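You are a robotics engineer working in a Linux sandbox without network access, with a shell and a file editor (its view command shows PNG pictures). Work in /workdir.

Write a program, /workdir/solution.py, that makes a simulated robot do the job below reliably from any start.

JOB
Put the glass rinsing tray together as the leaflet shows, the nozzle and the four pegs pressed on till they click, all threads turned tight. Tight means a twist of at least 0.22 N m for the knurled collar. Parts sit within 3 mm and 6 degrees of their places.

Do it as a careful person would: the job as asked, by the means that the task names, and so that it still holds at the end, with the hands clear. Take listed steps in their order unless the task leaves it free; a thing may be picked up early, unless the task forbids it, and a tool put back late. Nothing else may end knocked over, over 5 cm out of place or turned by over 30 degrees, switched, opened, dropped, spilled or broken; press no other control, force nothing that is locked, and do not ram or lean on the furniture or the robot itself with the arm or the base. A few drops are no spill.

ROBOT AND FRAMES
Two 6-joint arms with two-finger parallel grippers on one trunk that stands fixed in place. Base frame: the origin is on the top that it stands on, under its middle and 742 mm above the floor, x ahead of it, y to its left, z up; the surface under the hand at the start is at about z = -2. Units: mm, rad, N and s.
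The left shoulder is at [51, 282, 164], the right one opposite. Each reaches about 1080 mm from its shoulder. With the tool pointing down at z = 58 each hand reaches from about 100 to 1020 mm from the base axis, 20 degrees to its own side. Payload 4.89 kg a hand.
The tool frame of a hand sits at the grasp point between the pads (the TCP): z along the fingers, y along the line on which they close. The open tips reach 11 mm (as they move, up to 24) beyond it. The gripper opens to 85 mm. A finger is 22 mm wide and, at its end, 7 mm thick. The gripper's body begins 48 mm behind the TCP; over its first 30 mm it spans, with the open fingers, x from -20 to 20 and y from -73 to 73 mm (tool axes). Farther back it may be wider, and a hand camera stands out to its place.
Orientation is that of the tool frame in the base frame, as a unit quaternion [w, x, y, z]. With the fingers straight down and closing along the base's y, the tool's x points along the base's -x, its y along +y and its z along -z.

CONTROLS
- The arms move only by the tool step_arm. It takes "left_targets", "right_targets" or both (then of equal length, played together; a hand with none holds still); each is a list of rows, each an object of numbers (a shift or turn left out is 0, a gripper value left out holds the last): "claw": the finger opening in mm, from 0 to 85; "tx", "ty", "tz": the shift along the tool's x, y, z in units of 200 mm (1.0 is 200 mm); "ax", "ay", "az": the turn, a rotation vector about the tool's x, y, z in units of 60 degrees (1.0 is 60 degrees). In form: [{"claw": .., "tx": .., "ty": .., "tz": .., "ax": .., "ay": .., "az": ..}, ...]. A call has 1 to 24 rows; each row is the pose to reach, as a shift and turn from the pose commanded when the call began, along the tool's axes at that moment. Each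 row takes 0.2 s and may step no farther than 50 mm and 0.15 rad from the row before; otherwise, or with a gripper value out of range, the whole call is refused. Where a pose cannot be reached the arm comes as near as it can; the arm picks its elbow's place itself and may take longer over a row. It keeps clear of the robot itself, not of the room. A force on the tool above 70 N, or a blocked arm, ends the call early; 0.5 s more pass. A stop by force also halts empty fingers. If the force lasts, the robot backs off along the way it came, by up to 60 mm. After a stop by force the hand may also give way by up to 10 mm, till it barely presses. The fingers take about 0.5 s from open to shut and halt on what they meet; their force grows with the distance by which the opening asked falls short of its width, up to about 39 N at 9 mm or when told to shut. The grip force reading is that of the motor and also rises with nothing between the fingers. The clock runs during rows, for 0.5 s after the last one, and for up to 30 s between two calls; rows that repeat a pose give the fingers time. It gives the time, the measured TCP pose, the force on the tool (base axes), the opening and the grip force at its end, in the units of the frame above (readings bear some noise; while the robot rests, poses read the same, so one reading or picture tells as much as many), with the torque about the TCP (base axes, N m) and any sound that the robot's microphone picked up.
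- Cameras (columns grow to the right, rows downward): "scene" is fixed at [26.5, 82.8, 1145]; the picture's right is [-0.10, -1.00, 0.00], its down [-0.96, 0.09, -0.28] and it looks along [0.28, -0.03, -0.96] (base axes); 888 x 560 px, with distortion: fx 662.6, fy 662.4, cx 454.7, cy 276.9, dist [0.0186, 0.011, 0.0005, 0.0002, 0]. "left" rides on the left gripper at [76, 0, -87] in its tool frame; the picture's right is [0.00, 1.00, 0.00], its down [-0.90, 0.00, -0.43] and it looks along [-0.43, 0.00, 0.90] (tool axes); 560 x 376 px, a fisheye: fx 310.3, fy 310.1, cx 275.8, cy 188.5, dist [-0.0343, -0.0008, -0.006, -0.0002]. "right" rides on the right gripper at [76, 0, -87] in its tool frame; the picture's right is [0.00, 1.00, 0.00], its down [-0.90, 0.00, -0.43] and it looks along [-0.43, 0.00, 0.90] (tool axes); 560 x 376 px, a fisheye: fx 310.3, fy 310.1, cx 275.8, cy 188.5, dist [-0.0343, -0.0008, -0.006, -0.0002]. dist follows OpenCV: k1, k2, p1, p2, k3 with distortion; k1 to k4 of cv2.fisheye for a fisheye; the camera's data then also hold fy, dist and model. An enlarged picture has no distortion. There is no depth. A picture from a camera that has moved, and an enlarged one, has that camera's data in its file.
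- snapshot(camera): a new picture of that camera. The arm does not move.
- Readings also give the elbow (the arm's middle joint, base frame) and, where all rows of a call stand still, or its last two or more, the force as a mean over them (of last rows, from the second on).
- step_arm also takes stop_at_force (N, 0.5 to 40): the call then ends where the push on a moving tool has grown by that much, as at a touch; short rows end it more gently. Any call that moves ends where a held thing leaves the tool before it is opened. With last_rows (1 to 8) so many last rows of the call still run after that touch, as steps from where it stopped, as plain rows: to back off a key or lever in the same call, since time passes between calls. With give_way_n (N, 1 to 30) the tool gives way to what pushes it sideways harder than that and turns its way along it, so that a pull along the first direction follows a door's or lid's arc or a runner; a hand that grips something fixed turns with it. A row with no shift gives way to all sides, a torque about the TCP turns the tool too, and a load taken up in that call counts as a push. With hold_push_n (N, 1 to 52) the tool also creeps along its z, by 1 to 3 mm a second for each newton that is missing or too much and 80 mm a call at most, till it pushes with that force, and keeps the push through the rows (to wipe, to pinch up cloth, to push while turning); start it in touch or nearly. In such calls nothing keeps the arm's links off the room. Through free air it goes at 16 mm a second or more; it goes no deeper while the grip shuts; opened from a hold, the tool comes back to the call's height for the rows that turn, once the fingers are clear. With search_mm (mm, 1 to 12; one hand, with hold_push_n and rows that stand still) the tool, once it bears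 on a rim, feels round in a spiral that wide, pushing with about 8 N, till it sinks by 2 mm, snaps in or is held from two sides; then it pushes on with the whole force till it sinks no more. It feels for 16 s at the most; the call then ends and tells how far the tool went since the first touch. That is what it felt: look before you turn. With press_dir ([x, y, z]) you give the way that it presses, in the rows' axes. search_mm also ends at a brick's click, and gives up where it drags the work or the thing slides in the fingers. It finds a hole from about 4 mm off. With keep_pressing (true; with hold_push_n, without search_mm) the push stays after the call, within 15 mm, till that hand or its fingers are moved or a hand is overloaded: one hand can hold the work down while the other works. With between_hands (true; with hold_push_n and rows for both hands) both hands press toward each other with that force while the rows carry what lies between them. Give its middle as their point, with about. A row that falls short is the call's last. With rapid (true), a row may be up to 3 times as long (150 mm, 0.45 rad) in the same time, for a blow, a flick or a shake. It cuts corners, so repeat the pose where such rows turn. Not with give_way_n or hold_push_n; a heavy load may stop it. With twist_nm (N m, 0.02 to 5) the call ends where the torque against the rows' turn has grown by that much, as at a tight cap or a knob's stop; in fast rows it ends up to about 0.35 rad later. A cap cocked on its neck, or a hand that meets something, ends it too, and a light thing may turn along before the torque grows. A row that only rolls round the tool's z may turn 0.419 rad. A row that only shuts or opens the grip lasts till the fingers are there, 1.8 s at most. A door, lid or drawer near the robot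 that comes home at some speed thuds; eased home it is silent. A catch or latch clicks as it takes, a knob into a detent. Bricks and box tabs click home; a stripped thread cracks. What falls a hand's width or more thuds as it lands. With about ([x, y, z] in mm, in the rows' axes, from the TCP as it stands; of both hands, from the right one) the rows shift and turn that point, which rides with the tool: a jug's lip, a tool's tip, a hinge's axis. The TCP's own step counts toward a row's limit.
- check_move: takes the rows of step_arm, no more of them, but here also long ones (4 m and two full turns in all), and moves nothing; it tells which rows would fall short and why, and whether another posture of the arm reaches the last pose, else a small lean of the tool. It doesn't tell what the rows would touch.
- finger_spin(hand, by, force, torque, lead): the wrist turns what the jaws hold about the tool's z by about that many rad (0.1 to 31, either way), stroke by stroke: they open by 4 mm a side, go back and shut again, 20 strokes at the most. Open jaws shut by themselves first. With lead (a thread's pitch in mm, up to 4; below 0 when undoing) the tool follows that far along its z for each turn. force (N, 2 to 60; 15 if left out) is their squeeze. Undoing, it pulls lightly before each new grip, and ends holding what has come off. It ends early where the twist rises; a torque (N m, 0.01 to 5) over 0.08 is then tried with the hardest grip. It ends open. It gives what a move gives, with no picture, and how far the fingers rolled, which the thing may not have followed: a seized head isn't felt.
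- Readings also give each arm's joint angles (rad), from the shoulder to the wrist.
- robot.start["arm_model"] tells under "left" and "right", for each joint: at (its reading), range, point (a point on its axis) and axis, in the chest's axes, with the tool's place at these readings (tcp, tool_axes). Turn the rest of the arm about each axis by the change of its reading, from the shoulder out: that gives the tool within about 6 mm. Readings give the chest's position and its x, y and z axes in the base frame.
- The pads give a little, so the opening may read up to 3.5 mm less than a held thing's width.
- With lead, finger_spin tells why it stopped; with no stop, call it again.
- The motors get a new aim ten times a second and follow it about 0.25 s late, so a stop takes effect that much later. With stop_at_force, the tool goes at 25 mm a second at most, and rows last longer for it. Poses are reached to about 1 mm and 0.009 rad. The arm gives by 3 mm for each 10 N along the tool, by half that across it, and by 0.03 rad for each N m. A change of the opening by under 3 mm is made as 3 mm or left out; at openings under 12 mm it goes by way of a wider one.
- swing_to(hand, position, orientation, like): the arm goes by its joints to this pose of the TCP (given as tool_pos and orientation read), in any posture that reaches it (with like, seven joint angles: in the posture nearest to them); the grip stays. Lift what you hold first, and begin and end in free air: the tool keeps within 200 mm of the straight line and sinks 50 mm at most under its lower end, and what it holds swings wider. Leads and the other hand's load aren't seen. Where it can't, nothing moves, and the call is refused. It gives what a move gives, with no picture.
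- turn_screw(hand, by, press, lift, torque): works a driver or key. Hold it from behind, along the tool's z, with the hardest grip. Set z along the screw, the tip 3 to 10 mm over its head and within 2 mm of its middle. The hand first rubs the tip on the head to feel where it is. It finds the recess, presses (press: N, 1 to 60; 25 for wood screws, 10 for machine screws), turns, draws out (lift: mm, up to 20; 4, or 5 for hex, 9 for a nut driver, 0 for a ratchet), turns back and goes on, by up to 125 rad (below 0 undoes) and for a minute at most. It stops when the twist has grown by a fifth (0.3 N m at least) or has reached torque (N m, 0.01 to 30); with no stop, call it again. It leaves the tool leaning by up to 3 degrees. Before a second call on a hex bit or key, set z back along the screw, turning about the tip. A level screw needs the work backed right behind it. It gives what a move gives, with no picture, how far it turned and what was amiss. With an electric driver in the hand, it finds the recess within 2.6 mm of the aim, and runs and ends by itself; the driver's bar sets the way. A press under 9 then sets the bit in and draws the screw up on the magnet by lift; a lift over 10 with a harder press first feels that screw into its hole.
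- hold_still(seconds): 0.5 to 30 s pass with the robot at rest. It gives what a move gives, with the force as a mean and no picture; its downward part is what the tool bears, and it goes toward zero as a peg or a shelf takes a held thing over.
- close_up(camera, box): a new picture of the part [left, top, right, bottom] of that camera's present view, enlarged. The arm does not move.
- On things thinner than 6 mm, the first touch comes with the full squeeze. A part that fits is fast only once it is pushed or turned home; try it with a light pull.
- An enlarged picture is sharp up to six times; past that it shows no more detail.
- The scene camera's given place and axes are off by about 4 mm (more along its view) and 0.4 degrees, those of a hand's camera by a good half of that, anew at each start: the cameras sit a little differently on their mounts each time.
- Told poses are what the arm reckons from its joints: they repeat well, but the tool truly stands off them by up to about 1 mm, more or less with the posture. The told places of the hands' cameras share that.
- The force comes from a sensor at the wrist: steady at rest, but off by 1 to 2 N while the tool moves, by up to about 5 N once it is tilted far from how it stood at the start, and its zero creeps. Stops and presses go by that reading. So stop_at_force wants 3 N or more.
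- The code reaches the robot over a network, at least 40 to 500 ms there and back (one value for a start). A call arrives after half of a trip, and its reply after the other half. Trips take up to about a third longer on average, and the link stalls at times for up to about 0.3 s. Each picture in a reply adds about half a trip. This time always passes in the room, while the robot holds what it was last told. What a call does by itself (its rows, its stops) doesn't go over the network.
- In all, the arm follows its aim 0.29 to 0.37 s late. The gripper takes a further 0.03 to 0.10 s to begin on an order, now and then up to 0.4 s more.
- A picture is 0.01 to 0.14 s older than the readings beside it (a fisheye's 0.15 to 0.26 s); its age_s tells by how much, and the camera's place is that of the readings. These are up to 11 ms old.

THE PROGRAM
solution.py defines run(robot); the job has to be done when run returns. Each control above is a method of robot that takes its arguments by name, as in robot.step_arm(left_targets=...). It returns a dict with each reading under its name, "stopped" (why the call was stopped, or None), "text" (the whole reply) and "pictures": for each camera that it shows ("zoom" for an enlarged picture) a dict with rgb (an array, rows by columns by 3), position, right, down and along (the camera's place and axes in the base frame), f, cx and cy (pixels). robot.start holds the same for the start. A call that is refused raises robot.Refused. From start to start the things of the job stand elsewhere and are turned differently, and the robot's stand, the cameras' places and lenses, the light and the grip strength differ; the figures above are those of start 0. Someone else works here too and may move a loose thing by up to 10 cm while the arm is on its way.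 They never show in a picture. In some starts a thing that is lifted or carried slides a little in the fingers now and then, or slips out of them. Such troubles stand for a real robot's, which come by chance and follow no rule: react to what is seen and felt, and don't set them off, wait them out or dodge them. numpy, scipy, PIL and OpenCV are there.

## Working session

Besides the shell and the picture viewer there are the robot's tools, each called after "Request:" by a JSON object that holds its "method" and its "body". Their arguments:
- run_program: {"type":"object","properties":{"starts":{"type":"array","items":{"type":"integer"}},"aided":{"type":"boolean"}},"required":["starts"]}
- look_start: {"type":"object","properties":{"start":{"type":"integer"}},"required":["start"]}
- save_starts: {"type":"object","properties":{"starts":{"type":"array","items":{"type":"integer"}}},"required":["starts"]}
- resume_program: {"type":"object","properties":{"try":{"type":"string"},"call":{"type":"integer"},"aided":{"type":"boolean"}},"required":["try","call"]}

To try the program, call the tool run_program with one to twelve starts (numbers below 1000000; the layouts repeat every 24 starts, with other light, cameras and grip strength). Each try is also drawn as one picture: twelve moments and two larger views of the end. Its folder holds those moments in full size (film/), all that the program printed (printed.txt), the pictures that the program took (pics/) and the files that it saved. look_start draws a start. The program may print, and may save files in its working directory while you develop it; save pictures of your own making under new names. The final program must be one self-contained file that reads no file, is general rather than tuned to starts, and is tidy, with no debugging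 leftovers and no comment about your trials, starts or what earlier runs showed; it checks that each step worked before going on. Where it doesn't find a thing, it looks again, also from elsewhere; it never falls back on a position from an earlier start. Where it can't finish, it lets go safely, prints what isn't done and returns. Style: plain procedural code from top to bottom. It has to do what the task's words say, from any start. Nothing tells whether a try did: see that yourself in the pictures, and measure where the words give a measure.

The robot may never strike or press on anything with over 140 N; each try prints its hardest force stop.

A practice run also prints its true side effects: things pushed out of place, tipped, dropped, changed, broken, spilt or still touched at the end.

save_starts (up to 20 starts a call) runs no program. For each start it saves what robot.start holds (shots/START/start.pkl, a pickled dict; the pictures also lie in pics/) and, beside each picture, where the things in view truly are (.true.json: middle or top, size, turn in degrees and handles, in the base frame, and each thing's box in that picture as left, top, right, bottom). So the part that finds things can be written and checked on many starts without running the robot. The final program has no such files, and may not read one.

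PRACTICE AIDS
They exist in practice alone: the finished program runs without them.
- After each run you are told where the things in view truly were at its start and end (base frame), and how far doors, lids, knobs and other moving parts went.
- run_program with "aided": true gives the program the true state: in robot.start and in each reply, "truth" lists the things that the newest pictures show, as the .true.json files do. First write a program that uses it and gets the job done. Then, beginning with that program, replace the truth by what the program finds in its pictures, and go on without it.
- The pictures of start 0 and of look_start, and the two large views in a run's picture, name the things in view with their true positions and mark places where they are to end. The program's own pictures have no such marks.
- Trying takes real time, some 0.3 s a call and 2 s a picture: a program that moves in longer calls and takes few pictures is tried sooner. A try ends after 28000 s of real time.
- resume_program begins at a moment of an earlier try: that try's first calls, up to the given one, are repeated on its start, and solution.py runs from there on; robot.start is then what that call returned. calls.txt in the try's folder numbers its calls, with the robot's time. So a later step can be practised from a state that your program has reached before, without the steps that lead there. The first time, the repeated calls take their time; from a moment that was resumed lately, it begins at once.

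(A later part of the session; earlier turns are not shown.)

Request:
{"method": "run_program", "body": {"starts": [154,155,156,157,158,159,160,161,162,163,164,165]}}

```text
start 154: the program ran to its end; ended at 1268 s after 666 calls; force stops 0; side effects: none; picture: runs/032_start154/film.png
truly, at the start (base frame, mm): rinser pan middle [234.0, 9.0, 27.0], turned -36.0 degrees; drain strainer middle [482.0, 282.0, 10.0], turned 22.0 degrees; valve stem middle [351.0, -354.0, 42.0], turned -106.0 degrees; red seal middle [194.0, -246.0, 4.0], turned 7.0 degrees; black rinser star middle [410.0, -211.0, 6.0], turned -94.0 degrees; drip grid middle [317.0, 270.0, 22.0], turned -68.0 degrees; drip grid middle [326.0, 441.0, 22.0], turned -139.0 degrees; knurled collar middle [560.0, -284.0, 12.0], turned 168.0 degrees; spray nozzle middle [443.0, 99.0, 10.0], turned 5.0 degrees; blue glass peg middle [501.0, -187.0, 9.0], turned 13.0 degrees; blue glass peg middle [473.0, -75.0, 9.0], turned -18.0 degrees; blue glass peg middle [647.0, -231.0, 9.0], turned -49.0 degrees; blue glass peg middle [528.0, -418.0, 9.0], turned 95.0 degrees; leaflet middle [639.0, 52.0, 132.0], turned -84.0 degrees; stem holder middle [351.0, -354.0, 10.0], turned -106.0 degrees
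truly, at the end (base frame, mm): rinser pan middle [234.0, 5.0, 27.0], turned -36.0 degrees; drain strainer middle [221.0, 14.0, 22.0], turned -29.0 degrees; valve stem middle [311.0, -52.0, 48.0], turned -51.0 degrees; red seal middle [311.0, -51.0, 38.0], turned 14.0 degrees; black rinser star middle [311.0, -52.0, 65.0], turned -96.0 degrees; drip grid middle [146.0, 68.0, 34.0], turned 144.0 degrees; drip grid middle [220.0, 13.0, 34.0], turned 144.0 degrees; knurled collar middle [312.0, -51.0, 35.0], turned -158.0 degrees; spray nozzle middle [311.0, -52.0, 83.0], turned -21.0 degrees; blue glass peg middle [118.0, 28.0, 75.0], turned -49.0 degrees; blue glass peg middle [193.0, -26.0, 75.0], turned -155.0 degrees; blue glass peg middle [173.0, 106.0, 75.0], turned -109.0 degrees; blue glass peg middle [248.0, 52.0, 75.0], turned -96.0 degrees
The tray is put together.

start 155: the program ran to its end; ended at 1161 s after 704 calls; force stops 0; side effects: none; picture: runs/032_start155/film.png
truly, at the start (base frame, mm): rinser pan middle [285.0, -77.0, 27.0], turned -1.0 degrees; drain strainer middle [408.0, 151.0, 10.0], turned 36.0 degrees; valve stem middle [283.0, -428.0, 42.0], turned -89.0 degrees; red seal middle [126.0, -225.0, 4.0], turned -169.0 degrees; black rinser star middle [293.0, -296.0, 7.0], turned 179.0 degrees; drip grid middle [281.0, 117.0, 23.0], turned -68.0 degrees; drip grid middle [267.0, 354.0, 23.0], turned 162.0 degrees; knurled collar middle [389.0, -375.0, 12.0], turned 122.0 degrees; spray nozzle middle [448.0, 322.0, 10.0], turned 131.0 degrees; blue glass peg middle [391.0, -467.0, 10.0], turned 92.0 degrees; blue glass peg middle [447.0, -256.0, 10.0], turned -162.0 degrees; blue glass peg middle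 [559.0, -311.0, 10.0], turned 138.0 degrees; blue glass peg middle [485.0, -511.0, 10.0], turned -23.0 degrees; leaflet middle [633.0, -28.0, 132.0], turned -92.0 degrees; stem holder middle [283.0, -428.0, 11.0], turned -89.0 degrees
truly, at the end (base frame, mm): rinser pan middle [284.0, -78.0, 27.0], turned -1.0 degrees; drain strainer middle [269.0, -78.0, 22.0], turned 5.0 degrees; valve stem middle [380.0, -81.0, 48.0], turned -66.0 degrees; black rinser star middle [380.0, -81.0, 65.0], turned -122.0 degrees; drip grid middle [176.0, -76.0, 35.0], turned -1.0 degrees; drip grid middle [270.0, -79.0, 35.0], turned 178.0 degrees; knurled collar middle [380.0, -80.0, 36.0], turned 161.0 degrees; spray nozzle middle [380.0, -81.0, 84.0], turned 85.0 degrees; blue glass peg middle [175.0, -124.0, 75.0], turned -17.0 degrees; blue glass peg middle [268.0, -127.0, 75.0], turned 0.0 degrees; blue glass peg middle [270.0, -31.0, 75.0], turned -1.0 degrees; blue glass peg middle [177.0, -28.0, 75.0], turned -63.0 degrees
The tray is put together.

start 156: the program ran to its end; ended at 1355 s after 735 calls; force stops 0; side effects: none; picture: runs/032_start156/film.png
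truly, at the start (base frame, mm): rinser pan middle [257.0, 64.0, 18.0], turned -161.0 degrees; drain strainer middle [262.0, 247.0, 1.0], turned -62.0 degrees; valve stem middle [398.0, -384.0, 33.0], turned -79.0 degrees; red seal middle [428.0, -187.0, -5.0], turned -73.0 degrees; black rinser star middle [136.0, -271.0, -2.0], turned 55.0 degrees; drip grid middle [499.0, 342.0, 14.0], turned -69.0 degrees; drip grid middle [197.0, 431.0, 14.0], turned -173.0 degrees; knurled collar middle [557.0, -333.0, 3.0], turned 89.0 degrees; spray nozzle middle [301.0, 359.0, 1.0], turned -130.0 degrees; blue glass peg middle [303.0, -221.0, 1.0], turned 141.0 degrees; blue glass peg middle [334.0, -119.0, 1.0], turned -93.0 degrees; blue glass peg middle [319.0, -377.0, 1.0], turned -17.0 degrees; blue glass peg middle [469.0, -338.0, 1.0], turned 150.0 degrees; leaflet middle [567.0, 22.0, 123.0], turned -82.0 degrees; stem holder middle [398.0, -384.0, 2.0], turned -79.0 degrees
truly, at the end (base frame, mm): rinser pan middle [256.0, 63.0, 18.0], turned -161.0 degrees; drain strainer middle [270.0, 68.0, 13.0], turned -87.0 degrees; valve stem middle [166.0, 31.0, 39.0], turned 3.0 degrees; red seal middle [166.0, 31.0, 29.0], turned -17.0 degrees; black rinser star middle [166.0, 30.0, 57.0], turned 17.0 degrees; drip grid middle [358.0, 98.0, 26.0], turned -160.0 degrees; drip grid middle [270.0, 68.0, 26.0], turned 20.0 degrees; knurled collar middle [166.0, 31.0, 27.0], turned 148.0 degrees; spray nozzle middle [166.0, 30.0, 76.0], turned -121.0 degrees; blue glass peg middle [342.0, 144.0, 67.0], turned -176.0 degrees; blue glass peg middle [374.0, 54.0, 66.0], turned 140.0 degrees; blue glass peg middle [287.0, 23.0, 66.0], turned 140.0 degrees; blue glass peg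 middle [254.0, 113.0, 66.0], turned -175.0 degrees
The tray is put together.

start 157: the program ran to its end; ended at 1274 s after 702 calls; force stops 0; side effects: none; picture: runs/032_start157/film.png
truly, at the start (base frame, mm): rinser pan middle [159.0, 187.0, 21.0], turned 1.0 degrees; drain strainer middle [510.0, 338.0, 4.0], turned -14.0 degrees; valve stem middle [422.0, -338.0, 36.0], turned -114.0 degrees; red seal middle [131.0, -25.0, -2.0], turned -150.0 degrees; black rinser star middle [181.0, -257.0, 1.0], turned -41.0 degrees; drip grid middle [417.0, 159.0, 17.0], turned -13.0 degrees; drip grid middle [326.0, 435.0, 17.0], turned 82.0 degrees; knurled collar middle [620.0, -283.0, 6.0], turned 146.0 degrees; spray nozzle middle [526.0, 279.0, 4.0], turned -24.0 degrees; blue glass peg middle [389.0, -388.0, 4.0], turned -179.0 degrees; blue glass peg middle [331.0, -299.0, 4.0], turned 140.0 degrees; blue glass peg middle [461.0, -216.0, 4.0], turned -7.0 degrees; blue glass peg middle [531.0, -104.0, 5.0], turned 97.0 degrees; leaflet middle [644.0, 39.0, 126.0], turned -83.0 degrees; stem holder middle [422.0, -338.0, 5.0], turned -114.0 degrees
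truly, at the end (base frame, mm): rinser pan middle [159.0, 187.0, 21.0], turned 1.0 degrees; drain strainer middle [144.0, 187.0, 16.0], turned -58.0 degrees; valve stem middle [255.0, 188.0, 42.0], turned -85.0 degrees; red seal middle [255.0, 188.0, 32.0], turned -144.0 degrees; black rinser star middle [254.0, 187.0, 60.0], turned 1.0 degrees; drip grid middle [51.0, 185.0, 29.0], turned 0.0 degrees; drip grid middle [144.0, 186.0, 29.0], turned 1.0 degrees; knurled collar middle [255.0, 188.0, 30.0], turned -159.0 degrees; spray nozzle middle [255.0, 187.0, 78.0], turned -23.0 degrees; blue glass peg middle [143.0, 234.0, 69.0], turned 179.0 degrees; blue glass peg middle [51.0, 137.0, 69.0], turned -119.0 degrees; blue glass peg middle [144.0, 139.0, 69.0], turned -163.0 degrees; blue glass peg middle [50.0, 233.0, 69.0], turned -162.0 degrees
The tray is put together.

start 158: the program ran to its end; ended at 1422 s after 758 calls; force stops 0; side effects: none; picture: runs/032_start158/film.png
truly, at the start (base frame, mm): rinser pan middle [290.0, -98.0, 18.0], turned -87.0 degrees; drain strainer middle [454.0, -33.0, 1.0], turned 90.0 degrees; valve stem middle [401.0, -425.0, 33.0], turned -111.0 degrees; red seal middle [462.0, -163.0, -5.0], turned 84.0 degrees; black rinser star middle [190.0, -504.0, -2.0], turned -169.0 degrees; drip grid middle [230.0, 159.0, 14.0], turned -65.0 degrees; drip grid middle [295.0, 335.0, 14.0], turned -72.0 degrees; knurled collar middle [283.0, -321.0, 3.0], turned -109.0 degrees; spray nozzle middle [449.0, -94.0, 1.0], turned -42.0 degrees; blue glass peg middle [512.0, -391.0, 1.0], turned -137.0 degrees; blue glass peg middle [361.0, -308.0, 1.0], turned -161.0 degrees; blue glass peg middle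 [380.0, -543.0, 1.0], turned -104.0 degrees; blue glass peg middle [432.0, -255.0, 1.0], turned -121.0 degrees; leaflet middle [604.0, -67.0, 124.0], turned -84.0 degrees; stem holder middle [401.0, -425.0, 2.0], turned -111.0 degrees
truly, at the end (base frame, mm): rinser pan middle [290.0, -98.0, 18.0], turned -87.0 degrees; drain strainer middle [289.0, -83.0, 13.0], turned 63.0 degrees; valve stem middle [296.0, -194.0, 39.0], turned -73.0 degrees; red seal middle [296.0, -194.0, 29.0], turned 85.0 degrees; black rinser star middle [295.0, -194.0, 57.0], turned -147.0 degrees; drip grid middle [283.0, 10.0, 26.0], turned -87.0 degrees; drip grid middle [290.0, -83.0, 26.0], turned -86.0 degrees; knurled collar middle [296.0, -194.0, 27.0], turned -107.0 degrees; spray nozzle middle [296.0, -194.0, 75.0], turned -46.0 degrees; blue glass peg middle [236.0, 7.0, 66.0], turned -71.0 degrees; blue glass peg middle [331.0, 13.0, 67.0], turned -132.0 degrees; blue glass peg middle [336.0, -80.0, 67.0], turned -117.0 degrees; blue glass peg middle [241.0, -86.0, 66.0], turned -73.0 degrees
At the grid: the grid has slipped
The tray is put together.

start 159: the program ran to its end; ended at 1400 s after 744 calls; force stops 0; side effects: none; picture: runs/032_start159/film.png
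truly, at the start (base frame, mm): rinser pan middle [192.0, 141.0, 23.0], turned 0.0 degrees; drain strainer middle [149.0, 327.0, 6.0], turned 41.0 degrees; valve stem middle [330.0, -285.0, 38.0], turned -126.0 degrees; red seal middle [449.0, -423.0, 0.0], turned 78.0 degrees; black rinser star middle [139.0, -149.0, 3.0], turned 4.0 degrees; drip grid middle [293.0, 285.0, 19.0], turned -92.0 degrees; drip grid middle [321.0, 472.0, 19.0], turned 8.0 degrees; knurled collar middle [203.0, -347.0, 8.0], turned -152.0 degrees; spray nozzle middle [419.0, 387.0, 6.0], turned -44.0 degrees; blue glass peg middle [483.0, -311.0, 6.0], turned -8.0 degrees; blue glass peg middle [178.0, -244.0, 6.0], turned -86.0 degrees; blue glass peg middle [256.0, -84.0, 6.0], turned -99.0 degrees; blue glass peg middle [405.0, 72.0, 6.0], turned 112.0 degrees; leaflet middle [561.0, 83.0, 128.0], turned -92.0 degrees; stem holder middle [330.0, -285.0, 7.0], turned -126.0 degrees
truly, at the end (base frame, mm): rinser pan middle [192.0, 140.0, 23.0], turned 0.0 degrees; drain strainer middle [176.0, 141.0, 18.0], turned -4.0 degrees; valve stem middle [287.0, 139.0, 44.0], turned -61.0 degrees; red seal middle [288.0, 139.0, 34.0], turned 163.0 degrees; black rinser star middle [287.0, 140.0, 62.0], turned 0.0 degrees; drip grid middle [83.0, 142.0, 31.0], turned -180.0 degrees; drip grid middle [176.0, 140.0, 31.0], turned -180.0 degrees; knurled collar middle [288.0, 139.0, 32.0], turned -126.0 degrees; spray nozzle middle [288.0, 140.0, 80.0], turned -85.0 degrees; blue glass peg middle [83.0, 93.0, 71.0], turned -106.0 degrees; blue glass peg middle [176.0, 188.0, 72.0], turned -61.0 degrees; blue glass peg middle [84.0, 189.0, 72.0], turned -165.0 degrees; blue glass peg middle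 [176.0, 92.0, 72.0], turned -135.0 degrees
The tray is put together.

start 160: the program ran to its end; ended at 1510 s after 848 calls; force stops 0; side effects: none; picture: runs/032_start160/film.png
truly, at the start (base frame, mm): rinser pan middle [253.0, 62.0, 18.0], turned -171.0 degrees; drain strainer middle [460.0, 389.0, 1.0], turned 131.0 degrees; valve stem middle [320.0, -301.0, 33.0], turned -111.0 degrees; red seal middle [438.0, -83.0, -5.0], turned -102.0 degrees; black rinser star middle [357.0, -155.0, -3.0], turned 178.0 degrees; drip grid middle [375.0, 278.0, 13.0], turned 177.0 degrees; drip grid middle [332.0, 459.0, 13.0], turned 51.0 degrees; spray nozzle middle [134.0, 186.0, 1.0], turned -122.0 degrees; blue glass peg middle [358.0, -67.0, 0.0], turned 93.0 degrees; blue glass peg middle [554.0, -339.0, 0.0], turned 167.0 degrees; blue glass peg middle [316.0, -399.0, 0.0], turned -103.0 degrees; blue glass peg middle [418.0, -242.0, 0.0], turned -69.0 degrees; leaflet middle [576.0, 114.0, 123.0], turned -89.0 degrees; stem holder middle [320.0, -301.0, 1.0], turned -111.0 degrees
truly, at the end (base frame, mm): rinser pan middle [252.0, 62.0, 18.0], turned -171.0 degrees; drain strainer middle [267.0, 65.0, 13.0], turned 80.0 degrees; red seal middle [157.0, 46.0, 29.0], turned -79.0 degrees; black rinser star middle [157.0, 46.0, 56.0], turned -114.0 degrees; drip grid middle [359.0, 79.0, 25.0], turned -170.0 degrees; drip grid middle [267.0, 65.0, 25.0], turned -170.0 degrees; knurled collar middle [158.0, 47.0, 26.0], turned -83.0 degrees; spray nozzle middle [157.0, 46.0, 74.0], turned 168.0 degrees; blue glass peg middle [351.0, 127.0, 66.0], turned 160.0 degrees; blue glass peg middle [367.0, 32.0, 66.0], turned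 -127.0 degrees; blue glass peg middle [275.0, 17.0, 66.0], turned 128.0 degrees; blue glass peg middle [259.0, 112.0, 66.0], turned -170.0 degrees
At the star: the arm stopped on its way: stopped in row 16 (right hand): the held thing left the tool; the commanded pose is now the measured one
At the nozzle: the nozzle has slipped
At the nozzle: the nozzle has slipped
At the grid: the grid has slipped
At the grid: the arm stopped on its way: stopped in row 10 (left hand): the held thing left the tool; the commanded pose is now the measured one
The tray is put together.

start 161: the program ran to its end; ended at 1487 s after 798 calls; force stops 0; side effects: none; picture: runs/032_start161/film.png
truly, at the start (base frame, mm): rinser pan middle [220.0, -33.0, 23.0], turned -79.0 degrees; drain strainer middle [370.0, 2.0, 6.0], turned -59.0 degrees; valve stem middle [248.0, -431.0, 38.0], turned -87.0 degrees; red seal middle [427.0, -147.0, 0.0], turned 124.0 degrees; black rinser star middle [347.0, -307.0, 2.0], turned 8.0 degrees; drip grid middle [266.0, 225.0, 18.0], turned -90.0 degrees; drip grid middle [272.0, 382.0, 18.0], turned -45.0 degrees; spray nozzle middle [368.0, 265.0, 6.0], turned 22.0 degrees; blue glass peg middle [384.0, -407.0, 5.0], turned -31.0 degrees; blue glass peg middle [379.0, -551.0, 5.0], turned 16.0 degrees; blue glass peg middle [499.0, -341.0, 5.0], turned 121.0 degrees; blue glass peg middle [256.0, -282.0, 5.0], turned 14.0 degrees; leaflet middle [562.0, -33.0, 128.0], turned -88.0 degrees
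truly, at the end (base frame, mm): rinser pan middle [219.0, -33.0, 23.0], turned -79.0 degrees; drain strainer middle [216.0, -18.0, 18.0], turned -64.0 degrees; red seal middle [238.0, -127.0, 34.0], turned 120.0 degrees; black rinser star middle [238.0, -127.0, 61.0], turned 40.0 degrees; drip grid middle [199.0, 72.0, 30.0], turned -79.0 degrees; drip grid middle [217.0, -18.0, 30.0], turned -79.0 degrees; knurled collar middle [238.0, -127.0, 31.0], turned 86.0 degrees; spray nozzle middle [238.0, -127.0, 79.0], turned -49.0 degrees; blue glass peg middle [245.0, 82.0, 71.0], turned -123.0 degrees; blue glass peg middle [151.0, 64.0, 71.0], turned -94.0 degrees; blue glass peg middle [263.0, -9.0, 71.0], turned -109.0 degrees; blue glass peg middle [170.0, -28.0, 71.0], turned -79.0 degrees
At the seal: the seal has slipped
At the seal: the seal has slipped
At the grid: the grid has slipped
The tray is put together.

start 162: the program ran to its end; ended at 1242 s after 701 calls; force stops 0; side effects: none; picture: runs/032_start162/film.png
truly, at the start (base frame, mm): rinser pan middle [266.0, 49.0, 27.0], turned 78.0 degrees; drain strainer middle [433.0, 181.0, 10.0], turned 124.0 degrees; valve stem middle [404.0, -327.0, 42.0], turned -112.0 degrees; red seal middle [588.0, -206.0, 4.0], turned -148.0 degrees; black rinser star middle [184.0, -253.0, 6.0], turned -175.0 degrees; drip grid middle [500.0, 422.0, 22.0], turned -174.0 degrees; drip grid middle [278.0, 482.0, 22.0], turned 80.0 degrees; knurled collar middle [457.0, -125.0, 12.0], turned -180.0 degrees; spray nozzle middle [369.0, 294.0, 10.0], turned 74.0 degrees; blue glass peg middle [506.0, -371.0, 9.0], turned 176.0 degrees; blue glass peg middle [357.0, -242.0, 9.0],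 turned 167.0 degrees; blue glass peg middle [436.0, -245.0, 9.0], turned -105.0 degrees; blue glass peg middle [240.0, -354.0, 9.0], turned -104.0 degrees; leaflet middle [593.0, 89.0, 132.0], turned -85.0 degrees; stem holder middle [404.0, -327.0, 10.0], turned -112.0 degrees
truly, at the end (base frame, mm): rinser pan middle [265.0, 49.0, 27.0], turned 78.0 degrees; drain strainer middle [262.0, 34.0, 22.0], turned 98.0 degrees; valve stem middle [284.0, 143.0, 48.0], turned -57.0 degrees; red seal middle [285.0, 142.0, 38.0], turned -118.0 degrees; black rinser star middle [284.0, 143.0, 65.0], turned -162.0 degrees; drip grid middle [243.0, -57.0, 34.0], turned 79.0 degrees; drip grid middle [262.0, 34.0, 34.0], turned 78.0 degrees; knurled collar middle [285.0, 143.0, 35.0], turned -150.0 degrees; spray nozzle middle [284.0, 143.0, 83.0], turned 47.0 degrees; blue glass peg middle [309.0, 24.0, 75.0], turned -116.0 degrees; blue glass peg middle [290.0, -67.0, 75.0], turned -103.0 degrees; blue glass peg middle [196.0, -47.0, 75.0], turned 2.0 degrees; blue glass peg middle [215.0, 44.0, 75.0], turned -101.0 degrees
The tray is put together.

start 163: the program ran to its end; ended at 1235 s after 691 calls; force stops 0; side effects: none; picture: runs/032_start163/film.png
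truly, at the start (base frame, mm): rinser pan middle [276.0, -39.0, 24.0], turned -95.0 degrees; drain strainer middle [429.0, -12.0, 7.0], turned -168.0 degrees; valve stem middle [423.0, -486.0, 39.0], turned -91.0 degrees; red seal middle [449.0, -377.0, 1.0], turned 160.0 degrees; black rinser star middle [197.0, -279.0, 3.0], turned -95.0 degrees; drip grid middle [187.0, 227.0, 19.0], turned -102.0 degrees; drip grid middle [386.0, 306.0, 19.0], turned -30.0 degrees; knurled collar middle [420.0, -226.0, 9.0], turned 105.0 degrees; spray nozzle middle [524.0, 283.0, 7.0], turned 57.0 degrees; blue glass peg middle [217.0, -450.0, 6.0], turned 46.0 degrees; blue glass peg middle [437.0, -110.0, 6.0], turned -29.0 degrees; blue glass peg middle [250.0, -582.0, 6.0], turned -81.0 degrees; blue glass peg middle [367.0, -330.0, 6.0], turned -144.0 degrees; leaflet middle [642.0, -97.0, 129.0], turned -94.0 degrees; stem holder middle [423.0, -486.0, 7.0], turned -91.0 degrees
truly, at the end (base frame, mm): rinser pan middle [275.0, -39.0, 24.0], turned -95.0 degrees; drain strainer middle [277.0, -24.0, 19.0], turned 172.0 degrees; valve stem middle [266.0, -135.0, 45.0], turned -33.0 degrees; red seal middle [266.0, -135.0, 35.0], turned -163.0 degrees; black rinser star middle [266.0, -135.0, 62.0], turned -93.0 degrees; drip grid middle [276.0, -23.0, 31.0], turned -95.0 degrees; drip grid middle [284.0, 69.0, 31.0], turned -96.0 degrees; knurled collar middle [266.0, -134.0, 32.0], turned 94.0 degrees; spray nozzle middle [265.0, -135.0, 80.0], turned 2.0 degrees; blue glass peg middle [333.0, 64.0, 72.0], turned 101.0 degrees; blue glass peg middle [229.0, -19.0, 72.0], turned -97.0 degrees; blue glass peg middle [324.0, -28.0, 72.0], turned -111.0 degrees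; blue glass peg middle [237.0, 73.0, 72.0], turned 144.0 degrees
The tray is put together.

start 164: the program ran to its end; ended at 2066 s after 1198 calls; force stops 0; side effects: none; picture: runs/032_start164/film.png
truly, at the start (base frame, mm): rinser pan middle [168.0, -65.0, 21.0], turned -87.0 degrees; drain strainer middle [309.0, 32.0, 4.0], turned -171.0 degrees; valve stem middle [361.0, -323.0, 36.0], turned -85.0 degrees; red seal middle [285.0, -295.0, -2.0], turned 95.0 degrees; black rinser star middle [470.0, -228.0, 1.0], turned -84.0 degrees; drip grid middle [81.0, 191.0, 17.0], turned 68.0 degrees; drip grid middle [312.0, 461.0, 17.0], turned 99.0 degrees; knurled collar middle [484.0, -402.0, 6.0], turned -65.0 degrees; spray nozzle middle [202.0, 204.0, 4.0], turned 12.0 degrees; blue glass peg middle [340.0, -76.0, 4.0], turned 22.0 degrees; blue glass peg middle [210.0, -486.0, 4.0], turned -162.0 degrees; blue glass peg middle [112.0, -308.0, 4.0], turned 178.0 degrees; blue glass peg middle [248.0, -368.0, 4.0], turned 160.0 degrees; leaflet middle [508.0, 88.0, 126.0], turned -84.0 degrees; stem holder middle [361.0, -323.0, 5.0], turned -85.0 degrees
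truly, at the end (base frame, mm): rinser pan middle [167.0, -66.0, 21.0], turned -88.0 degrees; drain strainer middle [167.0, -51.0, 16.0], turned 179.0 degrees; valve stem middle [171.0, -162.0, 42.0], turned -43.0 degrees; red seal middle [171.0, -163.0, 32.0], turned 122.0 degrees; black rinser star middle [171.0, -162.0, 60.0], turned -24.0 degrees; drip grid middle [165.0, -51.0, 29.0], turned -86.0 degrees; drip grid middle [162.0, 42.0, 29.0], turned 92.0 degrees; knurled collar middle [171.0, -162.0, 30.0], turned -17.0 degrees; spray nozzle middle [171.0, -162.0, 78.0], turned 6.0 degrees; blue glass peg middle [114.0, 40.0, 69.0], turned -86.0 degrees; blue glass peg middle [214.0, -50.0, 69.0], turned -126.0 degrees; blue glass peg middle [118.0, -53.0, 69.0], turned -62.0 degrees; blue glass peg middle [210.0, 44.0, 69.0], turned 112.0 degrees
At the peg: the peg has slipped
At the peg: the arm stopped on its way: stopped in row 7 (right hand): the held thing left the tool; the commanded pose is now the measured one
At the peg: the peg has slipped
At the peg: the peg was not found
At the peg: the peg was not found
The tray is put together.

start 165: the program ran to its end; ended at 1265 s after 776 calls; force stops 0; side effects: none; picture: runs/032_start165/film.png
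truly, at the start (base frame, mm): rinser pan middle [257.0, 42.0, 18.0], turned -86.0 degrees; drain strainer middle [343.0, 435.0, 1.0], turned 96.0 degrees; valve stem middle [390.0, -333.0, 33.0], turned -106.0 degrees; red seal middle [304.0, -202.0, -5.0], turned 86.0 degrees; black rinser star middle [166.0, -245.0, -3.0], turned 55.0 degrees; drip grid middle [345.0, 320.0, 13.0], turned -85.0 degrees; drip grid middle [199.0, 353.0, 13.0], turned -178.0 degrees; knurled collar middle [512.0, -227.0, 3.0], turned 62.0 degrees; spray nozzle middle [456.0, 243.0, 1.0], turned -128.0 degrees; blue glass peg middle [331.0, -429.0, 0.0], turned -128.0 degrees; blue glass peg middle [190.0, -360.0, 0.0], turned 137.0 degrees; blue glass peg middle [425.0, -34.0, 0.0], turned -7.0 degrees; blue glass peg middle [450.0, -128.0, 0.0], turned 116.0 degrees; leaflet middle [608.0, 61.0, 123.0], turned -89.0 degrees; stem holder middle [390.0, -333.0, 1.0], turned -106.0 degrees
truly, at the end (base frame, mm): rinser pan middle [256.0, 41.0, 18.0], turned -86.0 degrees; drain strainer middle [255.0, 55.0, 13.0], turned 25.0 degrees; valve stem middle [263.0, -55.0, 39.0], turned -57.0 degrees; red seal middle [263.0, -55.0, 29.0], turned 125.0 degrees; black rinser star middle [263.0, -55.0, 56.0], turned 35.0 degrees; drip grid middle [248.0, 148.0, 25.0], turned -86.0 degrees; drip grid middle [256.0, 55.0, 25.0], turned -86.0 degrees; knurled collar middle [263.0, -55.0, 27.0], turned 109.0 degrees; spray nozzle middle [263.0, -56.0, 74.0], turned -176.0 degrees; blue glass peg middle [207.0, 52.0, 66.0], turned 154.0 degrees; blue glass peg middle [302.0, 59.0, 66.0], turned -131.0 degrees; blue glass peg middle [200.0, 145.0, 66.0], turned -101.0 degrees; blue glass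 peg middle [296.0, 152.0, 66.0], turned -130.0 degrees
At the seal: the seal is no longer where it was
The tray is put together.
```

```bash
cd /workdir && md5sum solution.py dev/final_032.py && wc -l solution.py && ls runs | tail -14 && ls runs/032_start164 && cat runs/032_start164/printed.txt && grep -nE "open\(|imread|imwrite|np\.load|pickle|truth" solution.py | head
```

```text
526452fa060edc221cd120eeae61a545  solution.py
526452fa060edc221cd120eeae61a545  dev/final_032.py
1771 solution.py
031_start152
031_start153
032_start154
032_start155
032_start156
032_start157
032_start158
032_start159
032_start160
032_start161
032_start162
032_start163
032_start164
032_start165
calls.txt
film
film.png
pics
printed.txt
solution.py
At the peg: the peg has slipped
At the peg: the arm stopped on its way: stopped in row 7 (right hand): the held thing left the tool; the commanded pose is now the measured one
At the peg: the peg has slipped
At the peg: the peg was not found
At the peg: the peg was not found
The tray is put together.
```

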